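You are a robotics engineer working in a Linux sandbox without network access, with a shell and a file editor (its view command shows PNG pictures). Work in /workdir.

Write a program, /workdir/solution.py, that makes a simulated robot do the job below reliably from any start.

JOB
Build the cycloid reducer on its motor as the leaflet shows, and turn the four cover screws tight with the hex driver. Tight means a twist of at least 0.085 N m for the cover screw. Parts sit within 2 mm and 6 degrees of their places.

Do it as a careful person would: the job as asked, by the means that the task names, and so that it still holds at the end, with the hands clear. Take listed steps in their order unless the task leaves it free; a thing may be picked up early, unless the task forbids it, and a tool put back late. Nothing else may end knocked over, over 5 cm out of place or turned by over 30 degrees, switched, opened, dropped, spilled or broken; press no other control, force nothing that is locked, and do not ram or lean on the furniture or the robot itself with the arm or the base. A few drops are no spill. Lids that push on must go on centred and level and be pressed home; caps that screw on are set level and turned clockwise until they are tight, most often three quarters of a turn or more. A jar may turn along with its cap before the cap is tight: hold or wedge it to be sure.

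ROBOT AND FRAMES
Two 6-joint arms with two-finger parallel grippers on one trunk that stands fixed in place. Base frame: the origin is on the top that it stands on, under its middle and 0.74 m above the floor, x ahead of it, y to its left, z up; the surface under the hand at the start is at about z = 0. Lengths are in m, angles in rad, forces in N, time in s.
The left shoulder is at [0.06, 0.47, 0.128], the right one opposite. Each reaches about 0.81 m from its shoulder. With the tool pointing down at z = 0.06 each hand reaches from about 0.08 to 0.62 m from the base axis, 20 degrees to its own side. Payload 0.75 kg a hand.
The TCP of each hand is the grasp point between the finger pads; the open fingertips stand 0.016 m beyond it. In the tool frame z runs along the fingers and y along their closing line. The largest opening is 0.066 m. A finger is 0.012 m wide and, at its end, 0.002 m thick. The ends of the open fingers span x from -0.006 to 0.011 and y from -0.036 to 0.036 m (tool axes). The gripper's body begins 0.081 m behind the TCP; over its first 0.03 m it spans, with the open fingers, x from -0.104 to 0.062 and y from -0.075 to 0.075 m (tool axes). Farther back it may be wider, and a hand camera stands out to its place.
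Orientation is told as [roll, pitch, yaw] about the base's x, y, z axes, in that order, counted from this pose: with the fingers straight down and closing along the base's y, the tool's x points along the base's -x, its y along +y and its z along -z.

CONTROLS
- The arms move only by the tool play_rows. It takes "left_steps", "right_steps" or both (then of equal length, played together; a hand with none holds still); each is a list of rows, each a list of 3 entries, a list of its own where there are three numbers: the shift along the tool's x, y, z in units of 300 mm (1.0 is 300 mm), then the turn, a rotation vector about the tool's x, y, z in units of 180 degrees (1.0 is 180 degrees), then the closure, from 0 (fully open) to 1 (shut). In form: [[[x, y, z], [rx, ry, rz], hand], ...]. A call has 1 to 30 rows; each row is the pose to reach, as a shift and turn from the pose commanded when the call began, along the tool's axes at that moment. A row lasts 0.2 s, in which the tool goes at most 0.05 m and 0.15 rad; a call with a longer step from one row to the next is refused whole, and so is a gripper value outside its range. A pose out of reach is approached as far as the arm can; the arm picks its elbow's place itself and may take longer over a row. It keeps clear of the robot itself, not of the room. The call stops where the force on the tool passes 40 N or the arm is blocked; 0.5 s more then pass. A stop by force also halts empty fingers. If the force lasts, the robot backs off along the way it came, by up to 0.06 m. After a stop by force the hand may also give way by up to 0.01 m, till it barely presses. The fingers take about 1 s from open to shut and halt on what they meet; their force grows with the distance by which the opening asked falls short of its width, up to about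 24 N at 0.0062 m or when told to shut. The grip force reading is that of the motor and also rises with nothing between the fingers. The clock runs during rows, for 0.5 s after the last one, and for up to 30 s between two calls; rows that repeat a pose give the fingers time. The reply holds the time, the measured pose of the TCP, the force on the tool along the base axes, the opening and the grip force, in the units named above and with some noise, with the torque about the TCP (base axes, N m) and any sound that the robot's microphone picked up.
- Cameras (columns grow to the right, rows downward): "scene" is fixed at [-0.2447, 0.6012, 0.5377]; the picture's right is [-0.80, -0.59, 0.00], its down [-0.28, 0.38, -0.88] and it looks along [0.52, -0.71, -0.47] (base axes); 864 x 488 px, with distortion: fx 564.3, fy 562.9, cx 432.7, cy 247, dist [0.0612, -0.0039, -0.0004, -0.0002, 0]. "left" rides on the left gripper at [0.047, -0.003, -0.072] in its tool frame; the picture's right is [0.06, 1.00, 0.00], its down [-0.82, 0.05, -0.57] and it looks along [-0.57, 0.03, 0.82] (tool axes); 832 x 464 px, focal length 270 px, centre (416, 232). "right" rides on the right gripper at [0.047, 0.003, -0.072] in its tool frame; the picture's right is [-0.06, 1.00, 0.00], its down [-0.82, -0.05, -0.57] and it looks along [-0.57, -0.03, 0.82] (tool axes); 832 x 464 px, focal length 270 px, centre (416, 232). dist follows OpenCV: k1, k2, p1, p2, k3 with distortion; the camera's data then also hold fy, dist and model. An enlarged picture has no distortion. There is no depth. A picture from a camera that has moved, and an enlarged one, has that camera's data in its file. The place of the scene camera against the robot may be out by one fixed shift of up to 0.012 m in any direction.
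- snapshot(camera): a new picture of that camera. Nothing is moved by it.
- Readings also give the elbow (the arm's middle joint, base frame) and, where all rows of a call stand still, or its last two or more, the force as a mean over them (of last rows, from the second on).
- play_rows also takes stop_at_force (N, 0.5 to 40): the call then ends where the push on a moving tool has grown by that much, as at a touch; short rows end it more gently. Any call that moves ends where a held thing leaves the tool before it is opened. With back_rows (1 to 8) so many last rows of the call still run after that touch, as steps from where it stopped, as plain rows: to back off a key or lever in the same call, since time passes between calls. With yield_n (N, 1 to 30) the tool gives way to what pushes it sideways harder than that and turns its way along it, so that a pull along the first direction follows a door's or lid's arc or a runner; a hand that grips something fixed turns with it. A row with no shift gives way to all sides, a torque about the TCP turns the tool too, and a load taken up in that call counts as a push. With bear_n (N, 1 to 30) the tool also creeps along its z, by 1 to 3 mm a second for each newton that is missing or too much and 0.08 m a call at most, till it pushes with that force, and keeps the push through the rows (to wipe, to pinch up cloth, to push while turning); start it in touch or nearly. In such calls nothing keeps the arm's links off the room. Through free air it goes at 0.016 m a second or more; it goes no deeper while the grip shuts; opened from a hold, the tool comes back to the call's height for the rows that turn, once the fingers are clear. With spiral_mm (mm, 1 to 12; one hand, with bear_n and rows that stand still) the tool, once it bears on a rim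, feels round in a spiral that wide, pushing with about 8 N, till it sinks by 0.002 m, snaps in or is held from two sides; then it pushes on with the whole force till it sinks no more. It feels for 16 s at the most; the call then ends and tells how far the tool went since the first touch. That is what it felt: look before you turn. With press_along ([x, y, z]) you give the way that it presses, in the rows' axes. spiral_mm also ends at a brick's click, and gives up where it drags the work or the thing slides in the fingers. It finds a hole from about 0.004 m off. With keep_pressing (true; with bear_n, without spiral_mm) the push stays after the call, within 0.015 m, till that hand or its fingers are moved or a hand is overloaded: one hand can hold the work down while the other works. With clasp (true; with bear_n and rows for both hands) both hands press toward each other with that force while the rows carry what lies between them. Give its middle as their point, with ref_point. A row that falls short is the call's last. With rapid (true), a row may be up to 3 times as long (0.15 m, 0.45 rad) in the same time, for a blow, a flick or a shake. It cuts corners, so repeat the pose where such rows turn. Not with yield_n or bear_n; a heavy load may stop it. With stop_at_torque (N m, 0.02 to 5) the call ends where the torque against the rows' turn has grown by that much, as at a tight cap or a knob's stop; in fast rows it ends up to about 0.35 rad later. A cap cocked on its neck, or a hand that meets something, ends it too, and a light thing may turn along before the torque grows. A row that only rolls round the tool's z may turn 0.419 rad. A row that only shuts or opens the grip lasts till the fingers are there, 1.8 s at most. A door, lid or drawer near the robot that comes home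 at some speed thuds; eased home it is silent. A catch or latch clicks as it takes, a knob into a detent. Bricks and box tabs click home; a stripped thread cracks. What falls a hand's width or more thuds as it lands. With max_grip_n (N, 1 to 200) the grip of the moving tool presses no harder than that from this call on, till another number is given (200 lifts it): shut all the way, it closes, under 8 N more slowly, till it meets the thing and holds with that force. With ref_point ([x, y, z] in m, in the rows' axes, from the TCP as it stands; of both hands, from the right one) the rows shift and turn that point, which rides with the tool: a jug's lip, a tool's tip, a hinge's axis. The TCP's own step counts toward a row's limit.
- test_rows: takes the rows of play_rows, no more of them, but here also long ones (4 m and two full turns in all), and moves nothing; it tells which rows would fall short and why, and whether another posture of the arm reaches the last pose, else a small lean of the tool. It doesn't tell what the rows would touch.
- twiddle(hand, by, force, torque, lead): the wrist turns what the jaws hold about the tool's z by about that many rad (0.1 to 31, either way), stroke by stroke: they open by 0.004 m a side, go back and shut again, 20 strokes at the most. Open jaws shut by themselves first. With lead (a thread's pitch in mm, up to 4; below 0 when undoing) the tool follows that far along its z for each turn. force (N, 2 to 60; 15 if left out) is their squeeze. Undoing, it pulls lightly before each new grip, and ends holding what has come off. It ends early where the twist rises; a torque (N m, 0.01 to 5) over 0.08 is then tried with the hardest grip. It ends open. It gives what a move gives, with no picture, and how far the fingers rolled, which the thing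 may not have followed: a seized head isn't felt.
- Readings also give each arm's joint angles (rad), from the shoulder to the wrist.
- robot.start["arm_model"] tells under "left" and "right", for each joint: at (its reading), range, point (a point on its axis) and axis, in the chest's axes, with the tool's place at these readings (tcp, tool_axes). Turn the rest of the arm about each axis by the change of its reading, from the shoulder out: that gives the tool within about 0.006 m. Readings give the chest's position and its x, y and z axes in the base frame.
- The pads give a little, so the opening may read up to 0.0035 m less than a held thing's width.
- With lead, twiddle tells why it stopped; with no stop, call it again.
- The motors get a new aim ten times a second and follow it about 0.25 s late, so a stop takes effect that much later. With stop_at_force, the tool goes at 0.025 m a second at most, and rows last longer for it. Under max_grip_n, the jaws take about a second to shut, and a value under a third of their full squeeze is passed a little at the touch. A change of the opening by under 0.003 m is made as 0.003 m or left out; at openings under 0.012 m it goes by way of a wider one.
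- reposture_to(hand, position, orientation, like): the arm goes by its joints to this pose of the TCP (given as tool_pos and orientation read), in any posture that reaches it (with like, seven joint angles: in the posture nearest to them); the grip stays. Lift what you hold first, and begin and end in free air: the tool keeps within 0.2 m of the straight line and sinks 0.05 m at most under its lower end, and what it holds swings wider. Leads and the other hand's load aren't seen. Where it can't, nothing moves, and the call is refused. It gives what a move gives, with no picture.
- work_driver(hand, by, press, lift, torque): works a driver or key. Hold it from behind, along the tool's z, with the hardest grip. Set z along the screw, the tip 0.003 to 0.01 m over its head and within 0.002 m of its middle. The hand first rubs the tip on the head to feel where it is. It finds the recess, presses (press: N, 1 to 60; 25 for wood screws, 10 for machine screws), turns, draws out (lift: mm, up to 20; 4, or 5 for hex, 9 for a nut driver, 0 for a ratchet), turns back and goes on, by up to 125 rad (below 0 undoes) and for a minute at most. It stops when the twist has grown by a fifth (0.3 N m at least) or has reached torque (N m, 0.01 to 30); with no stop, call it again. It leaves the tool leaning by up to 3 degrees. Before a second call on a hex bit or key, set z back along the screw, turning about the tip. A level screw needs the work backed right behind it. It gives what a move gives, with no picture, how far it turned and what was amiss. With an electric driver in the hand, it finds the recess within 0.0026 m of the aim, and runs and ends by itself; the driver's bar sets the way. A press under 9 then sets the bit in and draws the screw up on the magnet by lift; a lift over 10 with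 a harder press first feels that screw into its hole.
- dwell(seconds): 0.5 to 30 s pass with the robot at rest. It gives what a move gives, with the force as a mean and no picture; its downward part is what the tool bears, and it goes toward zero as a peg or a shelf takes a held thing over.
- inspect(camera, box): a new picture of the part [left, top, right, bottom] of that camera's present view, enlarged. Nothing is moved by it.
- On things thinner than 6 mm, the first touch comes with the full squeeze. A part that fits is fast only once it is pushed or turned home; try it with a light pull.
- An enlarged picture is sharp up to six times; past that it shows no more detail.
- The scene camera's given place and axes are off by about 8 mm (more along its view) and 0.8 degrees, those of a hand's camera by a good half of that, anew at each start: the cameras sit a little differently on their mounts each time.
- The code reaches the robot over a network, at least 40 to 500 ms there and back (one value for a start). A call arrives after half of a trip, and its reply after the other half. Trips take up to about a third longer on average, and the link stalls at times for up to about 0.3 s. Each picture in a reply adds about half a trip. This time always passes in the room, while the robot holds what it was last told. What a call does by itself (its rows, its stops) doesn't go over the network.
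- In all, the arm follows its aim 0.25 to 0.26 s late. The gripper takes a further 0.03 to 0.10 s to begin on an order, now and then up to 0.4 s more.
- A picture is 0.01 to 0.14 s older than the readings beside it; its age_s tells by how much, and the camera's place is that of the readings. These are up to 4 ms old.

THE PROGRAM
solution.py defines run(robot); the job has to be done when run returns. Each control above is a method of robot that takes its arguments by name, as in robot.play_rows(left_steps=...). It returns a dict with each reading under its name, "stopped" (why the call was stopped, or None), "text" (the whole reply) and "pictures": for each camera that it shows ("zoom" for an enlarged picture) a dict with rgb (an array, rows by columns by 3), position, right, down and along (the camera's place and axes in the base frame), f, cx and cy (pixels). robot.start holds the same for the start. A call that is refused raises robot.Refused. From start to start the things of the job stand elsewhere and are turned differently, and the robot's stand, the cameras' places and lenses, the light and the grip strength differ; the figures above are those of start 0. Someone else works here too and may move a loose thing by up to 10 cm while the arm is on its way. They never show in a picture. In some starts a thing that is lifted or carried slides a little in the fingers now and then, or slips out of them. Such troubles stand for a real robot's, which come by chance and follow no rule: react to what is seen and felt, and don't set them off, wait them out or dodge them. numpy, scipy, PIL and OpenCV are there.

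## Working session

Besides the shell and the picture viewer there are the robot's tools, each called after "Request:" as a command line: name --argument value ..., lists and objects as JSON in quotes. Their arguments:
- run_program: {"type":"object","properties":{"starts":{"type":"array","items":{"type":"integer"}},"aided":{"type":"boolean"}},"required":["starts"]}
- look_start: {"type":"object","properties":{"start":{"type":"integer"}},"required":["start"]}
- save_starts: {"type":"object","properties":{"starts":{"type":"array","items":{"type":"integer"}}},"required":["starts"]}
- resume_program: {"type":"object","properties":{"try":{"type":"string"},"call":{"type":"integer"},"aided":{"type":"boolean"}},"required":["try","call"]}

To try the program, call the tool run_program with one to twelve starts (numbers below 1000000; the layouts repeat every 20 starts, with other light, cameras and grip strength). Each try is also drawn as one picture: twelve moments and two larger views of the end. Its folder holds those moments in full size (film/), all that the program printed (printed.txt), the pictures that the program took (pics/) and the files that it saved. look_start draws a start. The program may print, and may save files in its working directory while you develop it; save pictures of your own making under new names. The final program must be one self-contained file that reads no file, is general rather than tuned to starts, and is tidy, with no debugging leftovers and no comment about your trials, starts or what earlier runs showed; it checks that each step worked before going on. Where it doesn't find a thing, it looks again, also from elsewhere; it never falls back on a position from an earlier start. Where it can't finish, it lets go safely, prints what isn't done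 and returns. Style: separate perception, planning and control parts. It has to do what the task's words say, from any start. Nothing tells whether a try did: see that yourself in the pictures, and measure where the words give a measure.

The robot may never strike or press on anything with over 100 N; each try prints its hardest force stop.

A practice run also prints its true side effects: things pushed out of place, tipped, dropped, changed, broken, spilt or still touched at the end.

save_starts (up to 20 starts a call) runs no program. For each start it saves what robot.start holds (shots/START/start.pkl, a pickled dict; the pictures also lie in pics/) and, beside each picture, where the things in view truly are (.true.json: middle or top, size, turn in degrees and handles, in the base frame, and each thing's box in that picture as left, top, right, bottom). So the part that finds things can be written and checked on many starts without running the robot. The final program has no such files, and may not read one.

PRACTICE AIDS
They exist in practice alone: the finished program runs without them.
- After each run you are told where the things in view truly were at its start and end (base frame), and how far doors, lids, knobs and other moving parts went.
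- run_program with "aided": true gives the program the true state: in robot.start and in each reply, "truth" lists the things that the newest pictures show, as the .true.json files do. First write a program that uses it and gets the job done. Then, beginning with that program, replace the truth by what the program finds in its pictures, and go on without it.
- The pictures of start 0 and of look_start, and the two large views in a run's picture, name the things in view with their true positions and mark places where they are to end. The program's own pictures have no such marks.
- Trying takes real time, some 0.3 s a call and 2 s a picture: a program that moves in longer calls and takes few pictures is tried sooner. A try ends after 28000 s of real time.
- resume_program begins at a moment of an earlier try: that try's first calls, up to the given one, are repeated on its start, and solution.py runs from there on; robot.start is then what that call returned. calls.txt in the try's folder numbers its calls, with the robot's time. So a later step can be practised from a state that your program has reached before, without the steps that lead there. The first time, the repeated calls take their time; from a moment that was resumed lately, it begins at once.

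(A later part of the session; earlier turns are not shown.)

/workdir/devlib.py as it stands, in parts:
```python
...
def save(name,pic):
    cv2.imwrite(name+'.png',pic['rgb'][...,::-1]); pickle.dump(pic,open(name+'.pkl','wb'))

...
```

Request:
run_program --starts '[256,249,243,247,251,253,245,241,240,248]'

```text
start 256: the program ran to its end; ended at 2990 s after 1971 calls; force stops 0; side effects: none; picture: runs/092_start256/film.png
truly, at the start (base frame, m): ring roller middle [0.298, 0.286, 0.008], turned -166.0 degrees; ring roller middle [0.267, 0.397, 0.008], turned 29.0 degrees; ring roller middle [0.247, 0.438, 0.008], turned 48.0 degrees; ring roller middle [0.462, 0.224, 0.008], turned 119.0 degrees; ring roller middle [0.206, 0.466, 0.008], turned 140.0 degrees; ring roller middle [0.386, 0.189, 0.008], turned 130.0 degrees; ring roller middle [0.169, 0.081, 0.008], turned 41.0 degrees; eccentric cam middle [0.312, 0.225, 0.009], turned 43.0 degrees; cycloid disc middle [0.407, 0.297, 0.009], turned 110.0 degrees; output flange middle [0.425, -0.075, 0.025], turned -156.0 degrees; output bearing middle [0.151, -0.202, 0.006], turned 29.0 degrees; reducer cover middle [0.372, -0.286, 0.01], turned 97.0 degrees; cover screw middle [0.388, -0.177, 0.004], turned -137.0 degrees; cover screw middle [0.491, 0.175, 0.004], turned 63.0 degrees; cover screw middle [0.246, 0.107, 0.004], turned -162.0 degrees; cover screw middle [0.439, -0.15, 0.004], turned -11.0 degrees
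truly, at the end (base frame, m): ring roller middle [0.389, 0.109, 0.068], turned 170.0 degrees; ring roller middle [0.351, 0.11, 0.068], turned -2.0 degrees; ring roller middle [0.327, 0.08, 0.068], turned 3.0 degrees; ring roller middle [0.37, 0.026, 0.068], turned 90.0 degrees; ring roller middle [0.405, 0.043, 0.068], turned 113.0 degrees; ring roller middle [0.413, 0.08, 0.068], turned 70.0 degrees; eccentric cam middle [0.37, 0.067, 0.069], turned -90.0 degrees; cycloid disc middle [0.37, 0.067, 0.069], turned 90.0 degrees; output flange middle [0.37, 0.07, 0.086], turned -151.0 degrees; output bearing middle [0.37, 0.07, 0.088], turned -107.0 degrees; reducer cover middle [0.37, 0.07, 0.096], turned 0.0 degrees; cover screw middle [0.422, 0.018, 0.088], turned -153.0 degrees; cover screw middle [0.318, 0.018, 0.088], turned -72.0 degrees; cover screw middle [0.318, 0.122, 0.088], turned 174.0 degrees; cover screw middle [0.422, 0.122, 0.088], turned -177.0 degrees; stubby hex driver middle [0.335, -0.155, 0.067], turned -88.0 degrees
Trying again, since a screw does not get tight
The reducer is built and its screws are tight.

start 249: the program ran to its end; ended at 2988 s after 1687 calls; force stops 0; side effects: none; picture: runs/092_start249/film.png
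truly, at the start (base frame, m): ring roller middle [0.629, 0.223, 0.008], turned -172.0 degrees; ring roller middle [0.245, 0.246, 0.008], turned 153.0 degrees; ring roller middle [0.269, 0.293, 0.008], turned 34.0 degrees; ring roller middle [0.304, 0.147, 0.008], turned 169.0 degrees; ring roller middle [0.369, 0.141, 0.008], turned 142.0 degrees; ring roller middle [0.325, 0.108, 0.008], turned -157.0 degrees; ring roller middle [0.198, 0.162, 0.008], turned 55.0 degrees; eccentric cam middle [0.407, -0.169, 0.009], turned -113.0 degrees; cycloid disc middle [0.438, 0.245, 0.009], turned -23.0 degrees; output flange middle [0.313, 0.228, 0.025], turned -157.0 degrees; output bearing middle [0.206, -0.085, 0.006], turned 54.0 degrees; reducer cover middle [0.382, -0.379, 0.01], turned -171.0 degrees; cover screw middle [0.198, 0.084, 0.004], turned 159.0 degrees; cover screw middle [0.141, 0.014, 0.004], turned -81.0 degrees; cover screw middle [0.173, -0.38, 0.004], turned 179.0 degrees; cover screw middle [0.263, -0.028, 0.004], turned 141.0 degrees
truly, at the end (base frame, m): ring roller middle [0.37, -0.074, 0.068], turned 155.0 degrees; ring roller middle [0.327, -0.02, 0.068], turned 124.0 degrees; ring roller middle [0.335, -0.057, 0.068], turned 27.0 degrees; ring roller middle [0.389, 0.01, 0.068], turned -175.0 degrees; ring roller middle [0.413, -0.02, 0.068], turned 87.0 degrees; ring roller middle [0.404, -0.057, 0.068], turned 157.0 degrees; ring roller middle [0.351, 0.01, 0.068], turned 57.0 degrees; eccentric cam middle [0.37, -0.033, 0.069], turned -92.0 degrees; cycloid disc middle [0.37, -0.033, 0.069], turned -90.0 degrees; output flange middle [0.37, -0.03, 0.086], turned 150.0 degrees; output bearing middle [0.37, -0.03, 0.088], turned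 39.0 degrees; reducer cover middle [0.37, -0.03, 0.096], turned -90.0 degrees; cover screw middle [0.422, -0.082, 0.088], turned 96.0 degrees; cover screw middle [0.318, 0.022, 0.088], turned 24.0 degrees; cover screw middle [0.422, 0.022, 0.088], turned 133.0 degrees; cover screw middle [0.318, -0.082, 0.088], turned 109.0 degrees
The reducer is built and its screws are tight.

start 243: the program ran to its end; ended at 3475 s after 1869 calls; force stops 0; side effects: none; picture: runs/092_start243/film.png
truly, at the start (base frame, m): ring roller middle [0.419, 0.41, 0.008], turned 80.0 degrees; ring roller middle [0.221, -0.023, 0.008], turned -75.0 degrees; ring roller middle [0.357, 0.212, 0.008], turned 108.0 degrees; ring roller middle [0.159, 0.255, 0.008], turned 46.0 degrees; ring roller middle [0.405, 0.343, 0.008], turned -162.0 degrees; ring roller middle [0.162, 0.217, 0.008], turned -76.0 degrees; ring roller middle [0.252, 0.263, 0.008], turned 131.0 degrees; eccentric cam middle [0.225, 0.208, 0.009], turned 23.0 degrees; cycloid disc middle [0.038, 0.145, 0.009], turned -111.0 degrees; output flange middle [0.484, 0.352, 0.025], turned 58.0 degrees; output bearing middle [0.346, -0.137, 0.006], turned -134.0 degrees; reducer cover middle [0.31, -0.337, 0.01], turned -169.0 degrees; cover screw middle [0.125, -0.284, 0.004], turned -138.0 degrees; cover screw middle [0.073, 0.055, 0.004], turned 160.0 degrees; cover screw middle [0.196, -0.119, 0.008], turned 100.0 degrees; cover screw middle [0.131, -0.201, 0.004], turned 19.0 degrees
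truly, at the end (base frame, m): ring roller middle [0.339, 0.06, 0.068], turned 35.0 degrees; ring roller middle [0.32, -0.024, 0.068], turned -90.0 degrees; ring roller middle [0.354, -0.007, 0.068], turned 88.0 degrees; ring roller middle [0.363, 0.03, 0.068], turned 167.0 degrees; ring roller middle [0.277, 0.03, 0.068], turned -72.0 degrees; cycloid disc middle [0.32, 0.017, 0.069], turned -90.0 degrees; output flange middle [0.32, 0.02, 0.086], turned 30.0 degrees; output bearing middle [0.32, 0.02, 0.088], turned 180.0 degrees; reducer cover middle [0.32, 0.02, 0.096], turned -90.0 degrees; cover screw middle [0.372, -0.032, 0.088], turned 137.0 degrees; cover screw middle [0.372, 0.072, 0.088], turned 127.0 degrees; cover screw middle [0.268, -0.032, 0.088], turned 63.0 degrees; cover screw middle [0.268, 0.072, 0.088], turned -5.0 degrees; stubby hex driver middle [0.284, -0.205, 0.067], turned -89.0 degrees
Trying again, since the fingers missed the screw
The reducer is built and its screws are tight.

start 247: the program ran to its end; ended at 3373 s after 1936 calls; force stops 0; side effects: none; picture: runs/092_start247/film.png
truly, at the start (base frame, m): ring roller middle [0.289, 0.204, 0.008], turned 95.0 degrees; ring roller middle [0.105, 0.031, 0.008], turned 150.0 degrees; ring roller middle [0.254, 0.285, 0.008], turned 132.0 degrees; ring roller middle [0.25, 0.156, 0.008], turned -78.0 degrees; ring roller middle [0.198, -0.041, 0.008], turned 46.0 degrees; ring roller middle [0.399, 0.146, 0.008], turned -45.0 degrees; ring roller middle [0.218, 0.205, 0.008], turned -95.0 degrees; eccentric cam middle [0.174, 0.303, 0.009], turned 152.0 degrees; cycloid disc middle [0.36, 0.274, 0.009], turned -89.0 degrees; output flange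 middle [0.18, 0.121, 0.025], turned -137.0 degrees; output bearing middle [0.403, -0.097, 0.006], turned -155.0 degrees; reducer cover middle [0.366, -0.41, 0.01], turned -76.0 degrees; cover screw middle [0.342, -0.152, 0.004], turned 65.0 degrees; cover screw middle [0.145, -0.05, 0.004], turned -11.0 degrees; cover screw middle [0.451, -0.193, 0.004], turned 16.0 degrees; cover screw middle [0.262, -0.106, 0.004], turned -166.0 degrees
truly, at the end (base frame, m): ring roller middle [0.301, 0.06, 0.068], turned 81.0 degrees; ring roller middle [0.32, -0.024, 0.068], turned 120.0 degrees; ring roller middle [0.285, -0.007, 0.068], turned 114.0 degrees; ring roller middle [0.339, 0.06, 0.068], turned -78.0 degrees; ring roller middle [0.355, -0.007, 0.068], turned 13.0 degrees; ring roller middle [0.363, 0.03, 0.068], turned -61.0 degrees; ring roller middle [0.277, 0.03, 0.068], turned -96.0 degrees; cycloid disc middle [0.32, 0.017, 0.069], turned -90.0 degrees; output flange middle [0.32, 0.02, 0.086], turned -150.0 degrees; output bearing middle [0.32, 0.02, 0.088], turned -155.0 degrees; reducer cover middle [0.32, 0.02, 0.096], turned 0.0 degrees; cover screw middle [0.372, -0.032, 0.088], turned 146.0 degrees; cover screw middle [0.268, 0.072, 0.088], turned 147.0 degrees; cover screw middle [0.372, 0.072, 0.088], turned 143.0 degrees; cover screw middle [0.268, -0.032, 0.088], turned 120.0 degrees; stubby hex driver middle [0.285, -0.205, 0.067], turned -88.0 degrees
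The reducer is built and its screws are tight.

start 251: the program ran to its end; ended at 3945 s after 2196 calls; force stops 0; side effects: none; picture: runs/092_start251/film.png
truly, at the start (base frame, m): ring roller middle [0.469, 0.272, 0.008], turned -136.0 degrees; ring roller middle [0.447, 0.039, 0.008], turned 75.0 degrees; ring roller middle [0.243, 0.367, 0.008], turned -176.0 degrees; ring roller middle [0.452, 0.187, 0.008], turned 180.0 degrees; ring roller middle [0.276, 0.249, 0.008], turned 38.0 degrees; ring roller middle [0.315, 0.134, 0.008], turned -160.0 degrees; ring roller middle [0.301, 0.17, 0.008], turned -98.0 degrees; eccentric cam middle [0.442, -0.011, 0.009], turned 97.0 degrees; cycloid disc middle [0.453, 0.346, 0.009], turned -104.0 degrees; output flange middle [0.388, 0.219, 0.025], turned 176.0 degrees; output bearing middle [0.424, 0.138, 0.006], turned 175.0 degrees; reducer cover middle [0.303, -0.354, 0.01], turned 3.0 degrees; cover screw middle [0.122, -0.34, 0.004], turned -120.0 degrees; cover screw middle [0.221, -0.055, 0.004], turned -66.0 degrees; cover screw middle [0.041, -0.131, 0.004], turned -119.0 degrees; cover screw middle [0.372, -0.102, 0.004], turned 83.0 degrees
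truly, at the end (base frame, m): ring roller middle [0.363, 0.03, 0.068], turned -163.0 degrees; ring roller middle [0.355, -0.008, 0.068], turned 58.0 degrees; ring roller middle [0.32, -0.024, 0.068], turned 151.0 degrees; ring roller middle [0.277, 0.03, 0.068], turned 21.0 degrees; ring roller middle [0.339, 0.06, 0.068], turned -159.0 degrees; ring roller middle [0.301, 0.06, 0.068], turned -114.0 degrees; eccentric cam middle [0.32, 0.017, 0.069], turned -87.0 degrees; cycloid disc middle [0.32, 0.017, 0.069], turned -150.0 degrees; output flange middle [0.32, 0.02, 0.086], turned 150.0 degrees; output bearing middle [0.32, 0.02, 0.088], turned 159.0 degrees; reducer cover middle [0.32, 0.02, 0.096], turned 0.0 degrees; cover screw middle [0.372, -0.032, 0.088], turned 13.0 degrees; cover screw middle [0.268, -0.032, 0.088], turned 138.0 degrees; stubby hex driver middle [0.285, -0.204, 0.067], turned -89.0 degrees
The reducer is built and its screws are tight.

start 253: the program ran to its end; ended at 2952 s after 1904 calls; force stops 0; side effects: none; picture: runs/092_start253/film.png
truly, at the start (base frame, m): ring roller middle [0.228, 0.21, 0.008], turned -33.0 degrees; ring roller middle [0.084, 0.113, 0.008], turned 2.0 degrees; ring roller middle [0.178, 0.047, 0.008], turned 176.0 degrees; ring roller middle [0.119, 0.271, 0.008], turned -90.0 degrees; ring roller middle [0.098, 0.081, 0.008], turned -86.0 degrees; ring roller middle [0.149, 0.098, 0.008], turned -107.0 degrees; ring roller middle [0.445, 0.082, 0.008], turned 98.0 degrees; eccentric cam middle [0.283, 0.133, 0.009], turned 81.0 degrees; cycloid disc middle [0.207, 0.328, 0.009], turned -154.0 degrees; output flange middle [0.362, 0.207, 0.025], turned 126.0 degrees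; output bearing middle [0.436, -0.081, 0.006], turned -104.0 degrees; reducer cover middle [0.471, -0.338, 0.01], turned -19.0 degrees; cover screw middle [0.335, -0.291, 0.004], turned 149.0 degrees; cover screw middle [0.111, 0.01, 0.004], turned -140.0 degrees; cover screw middle [0.334, -0.15, 0.004], turned 11.0 degrees; cover screw middle [0.104, -0.04, 0.004], turned 149.0 degrees
truly, at the end (base frame, m): ring roller middle [0.277, 0.03, 0.068], turned -48.0 degrees; ring roller middle [0.301, 0.06, 0.068], turned 33.0 degrees; ring roller middle [0.32, -0.024, 0.068], turned 162.0 degrees; ring roller middle [0.286, -0.007, 0.068], turned -69.0 degrees; ring roller middle [0.339, 0.06, 0.068], turned -57.0 degrees; ring roller middle [0.363, 0.03, 0.068], turned -90.0 degrees; ring roller middle [0.355, -0.007, 0.068], turned 82.0 degrees; eccentric cam middle [0.32, 0.017, 0.069], turned -91.0 degrees; cycloid disc middle [0.32, 0.017, 0.069], turned -150.0 degrees; output flange middle [0.32, 0.02, 0.086], turned 89.0 degrees; output bearing middle [0.32, 0.02, 0.088], turned -90.0 degrees; reducer cover middle [0.32, 0.02, 0.096], turned 0.0 degrees; cover screw middle [0.372, 0.072, 0.088], turned -77.0 degrees; cover screw middle [0.372, -0.032, 0.088], turned 176.0 degrees; cover screw middle [0.268, 0.072, 0.088], turned -173.0 degrees; cover screw middle [0.268, -0.032, 0.088], turned -36.0 degrees
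The reducer is built and its screws are tight.

start 245: the program ran to its end; ended at 3571 s after 2149 calls; force stops 1, the hardest at 40 N; side effects: none; picture: runs/092_start245/film.png
truly, at the start (base frame, m): ring roller middle [0.321, 0.233, 0.008], turned 16.0 degrees; ring roller middle [0.159, 0.034, 0.008], turned -74.0 degrees; ring roller middle [0.413, 0.277, 0.008], turned -128.0 degrees; ring roller middle [0.094, 0.271, 0.008], turned -47.0 degrees; ring roller middle [0.526, 0.301, 0.008], turned -159.0 degrees; ring roller middle [0.37, -0.173, 0.008], turned -106.0 degrees; ring roller middle [0.187, 0.229, 0.008], turned -39.0 degrees; eccentric cam middle [0.475, -0.112, 0.009], turned 21.0 degrees; cycloid disc middle [0.306, 0.147, 0.009], turned -134.0 degrees; output flange middle [0.419, 0.125, 0.025], turned 80.0 degrees; output bearing middle [0.404, -0.262, 0.006], turned 171.0 degrees; reducer cover middle [0.505, -0.451, 0.01], turned -21.0 degrees; cover screw middle [0.157, -0.08, 0.004], turned -146.0 degrees; cover screw middle [0.416, -0.169, 0.004], turned -49.0 degrees; cover screw middle [0.258, 0.056, 0.004], turned 34.0 degrees; cover screw middle [0.236, -0.1, 0.004], turned -67.0 degrees
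truly, at the end (base frame, m): ring roller middle [0.351, 0.01, 0.068], turned 2.0 degrees; ring roller middle [0.37, -0.074, 0.068], turned -103.0 degrees; ring roller middle [0.389, 0.01, 0.068], turned -139.0 degrees; ring roller middle [0.336, -0.058, 0.068], turned 70.0 degrees; ring roller middle [0.413, -0.02, 0.068], turned 154.0 degrees; ring roller middle [0.404, -0.057, 0.068], turned -45.0 degrees; ring roller middle [0.327, -0.02, 0.068], turned -38.0 degrees; eccentric cam middle [0.37, -0.033, 0.069], turned -92.0 degrees; cycloid disc middle [0.369, -0.033, 0.069], turned -150.0 degrees; output flange middle [0.37, -0.03, 0.086], turned 90.0 degrees; output bearing middle [0.37, -0.03, 0.088], turned 157.0 degrees; reducer cover middle [0.37, -0.03, 0.096], turned 0.0 degrees; cover screw middle [0.422, -0.082, 0.088], turned 76.0 degrees; cover screw middle [0.318, -0.082, 0.088], turned -85.0 degrees; cover screw middle [0.422, 0.022, 0.088], turned 70.0 degrees; cover screw middle [0.318, 0.022, 0.088], turned -175.0 degrees
Trying again, since the screw is not under the fingers
The reducer is built and its screws are tight.

start 241: the program ran to its end; ended at 2608 s after 1628 calls; force stops 0; side effects: none; picture: runs/092_start241/film.png
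truly, at the start (base frame, m): ring roller middle [0.106, 0.341, 0.008], turned -65.0 degrees; ring roller middle [0.3, 0.196, 0.008], turned 143.0 degrees; ring roller middle [0.121, 0.119, 0.008], turned 72.0 degrees; ring roller middle [0.175, 0.146, 0.008], turned -127.0 degrees; ring roller middle [0.389, 0.178, 0.008], turned 81.0 degrees; ring roller middle [0.285, -0.041, 0.008], turned -165.0 degrees; ring roller middle [0.39, 0.3, 0.008], turned 36.0 degrees; eccentric cam middle [0.129, 0.072, 0.009], turned 150.0 degrees; cycloid disc middle [0.037, 0.204, 0.009], turned -173.0 degrees; output flange middle [0.221, 0.356, 0.025], turned 56.0 degrees; output bearing middle [0.353, -0.18, 0.006], turned 85.0 degrees; reducer cover middle [0.37, -0.313, 0.01], turned -113.0 degrees; cover screw middle [0.093, -0.04, 0.004], turned -166.0 degrees; cover screw middle [0.196, -0.077, 0.004], turned -14.0 degrees; cover screw middle [0.171, -0.219, 0.004], turned -72.0 degrees; cover screw middle [0.378, 0.037, 0.004], turned 63.0 degrees
truly, at the end (base frame, m): ring roller middle [0.236, 0.043, 0.068], turned 14.0 degrees; ring roller middle [0.305, 0.042, 0.068], turned 128.0 degrees; ring roller middle [0.289, 0.11, 0.068], turned -117.0 degrees; ring roller middle [0.27, 0.026, 0.068], turned 61.0 degrees; ring roller middle [0.227, 0.08, 0.068], turned -169.0 degrees; ring roller middle [0.313, 0.08, 0.068], turned 6.0 degrees; cycloid disc middle [0.27, 0.067, 0.069], turned -150.0 degrees; output flange middle [0.27, 0.07, 0.086], turned 30.0 degrees; output bearing middle [0.27, 0.07, 0.088], turned 115.0 degrees; reducer cover middle [0.27, 0.07, 0.096], turned 0.0 degrees; cover screw middle [0.322, 0.018, 0.088], turned -177.0 degrees; cover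 screw middle [0.322, 0.122, 0.088], turned -76.0 degrees; cover screw middle [0.218, 0.018, 0.088], turned 169.0 degrees; cover screw middle [0.218, 0.122, 0.088], turned -47.0 degrees; stubby hex driver middle [0.235, -0.155, 0.067], turned -91.0 degrees
The reducer is built and its screws are tight.

start 240: the program ran to its end; ended at 2349 s after 1468 calls; force stops 0; side effects: none; picture: runs/092_start240/film.png
truly, at the start (base frame, m): ring roller middle [0.183, 0.009, 0.008], turned -119.0 degrees; ring roller middle [0.405, 0.018, 0.008], turned -40.0 degrees; ring roller middle [0.388, 0.07, 0.008], turned -125.0 degrees; ring roller middle [0.328, 0.235, 0.008], turned -75.0 degrees; ring roller middle [0.254, 0.136, 0.008], turned -164.0 degrees; ring roller middle [0.234, 0.077, 0.008], turned -177.0 degrees; ring roller middle [0.207, -0.044, 0.008], turned 114.0 degrees; eccentric cam middle [0.296, -0.213, 0.009], turned -127.0 degrees; cycloid disc middle [0.033, 0.133, 0.009], turned 170.0 degrees; output flange middle [0.355, 0.166, 0.025], turned -78.0 degrees; output bearing middle [0.393, -0.221, 0.006], turned 142.0 degrees; reducer cover middle [0.405, -0.466, 0.01], turned 152.0 degrees; cover screw middle [0.208, -0.103, 0.004], turned 89.0 degrees; cover screw middle [0.207, -0.171, 0.004], turned -77.0 degrees; cover screw middle [0.149, -0.162, 0.004], turned -70.0 degrees; cover screw middle [0.152, -0.059, 0.004], turned -171.0 degrees
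truly, at the end (base frame, m): ring roller middle [0.354, -0.107, 0.068], turned -147.0 degrees; ring roller middle [0.301, -0.04, 0.068], turned 6.0 degrees; ring roller middle [0.339, -0.04, 0.068], turned -139.0 degrees; ring roller middle [0.286, -0.107, 0.068], turned 16.0 degrees; ring roller middle [0.277, -0.07, 0.068], turned -180.0 degrees; ring roller middle [0.363, -0.07, 0.068], turned 153.0 degrees; ring roller middle [0.32, -0.124, 0.068], turned 99.0 degrees; cycloid disc middle [0.32, -0.082, 0.069], turned 150.0 degrees; output flange middle [0.32, -0.08, 0.086], turned -150.0 degrees; output bearing middle [0.32, -0.08, 0.088], turned 158.0 degrees; reducer cover middle [0.319, -0.081, 0.096], turned 180.0 degrees; cover screw middle [0.268, -0.028, 0.088], turned 160.0 degrees; cover screw middle [0.372, -0.028, 0.088], turned -132.0 degrees; cover screw middle [0.372, -0.132, 0.088], turned -82.0 degrees; cover screw middle [0.268, -0.132, 0.088], turned 91.0 degrees; stubby hex driver middle [0.285, -0.305, 0.067], turned -90.0 degrees
The reducer is built and its screws are tight.

start 248: the program ran to its end; ended at 2496 s after 1553 calls; force stops 0; side effects: none; picture: runs/092_start248/film.png
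truly, at the start (base frame, m): ring roller middle [0.392, 0.075, 0.008], turned -104.0 degrees; ring roller middle [0.267, 0.346, 0.008], turned -107.0 degrees; ring roller middle [0.084, -0.094, 0.008], turned -128.0 degrees; ring roller middle [0.214, 0.353, 0.008], turned 39.0 degrees; ring roller middle [0.164, 0.076, 0.008], turned 168.0 degrees; ring roller middle [0.016, 0.081, 0.008], turned 115.0 degrees; ring roller middle [0.309, 0.133, 0.008], turned -64.0 degrees; eccentric cam middle [0.143, -0.019, 0.009], turned -31.0 degrees; cycloid disc middle [0.34, 0.252, 0.009], turned 97.0 degrees; output flange middle [0.243, 0.127, 0.025], turned -100.0 degrees; output bearing middle [-0.003, -0.172, 0.006], turned 112.0 degrees; reducer cover middle [0.395, -0.369, 0.01], turned -136.0 degrees; cover screw middle [0.379, 0.041, 0.004], turned 98.0 degrees; cover screw middle [0.075, -0.319, 0.004], turned -19.0 degrees; cover screw middle [0.39, -0.123, 0.004], turned -54.0 degrees; cover screw middle [0.119, -0.133, 0.004], turned 164.0 degrees
truly, at the end (base frame, m): ring roller middle [0.313, -0.02, 0.068], turned -118.0 degrees; ring roller middle [0.251, 0.01, 0.068], turned -134.0 degrees; ring roller middle [0.27, -0.074, 0.068], turned -159.0 degrees; ring roller middle [0.227, -0.02, 0.068], turned 7.0 degrees; ring roller middle [0.304, -0.058, 0.068], turned 153.0 degrees; ring roller middle [0.236, -0.058, 0.068], turned 130.0 degrees; ring roller middle [0.289, 0.009, 0.068], turned -79.0 degrees; cycloid disc middle [0.27, -0.033, 0.069], turned 90.0 degrees; output flange middle [0.27, -0.03, 0.086], turned -90.0 degrees; output bearing middle [0.27, -0.031, 0.088], turned 82.0 degrees; reducer cover middle [0.27, -0.031, 0.096],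 turned -90.0 degrees; cover screw middle [0.218, -0.082, 0.088], turned 109.0 degrees; cover screw middle [0.322, -0.082, 0.088], turned 158.0 degrees; cover screw middle [0.218, 0.022, 0.088], turned 123.0 degrees; cover screw middle [0.322, 0.022, 0.088], turned 154.0 degrees; stubby hex driver middle [0.235, -0.255, 0.067], turned -90.0 degrees
The reducer is built and its screws are tight.
```

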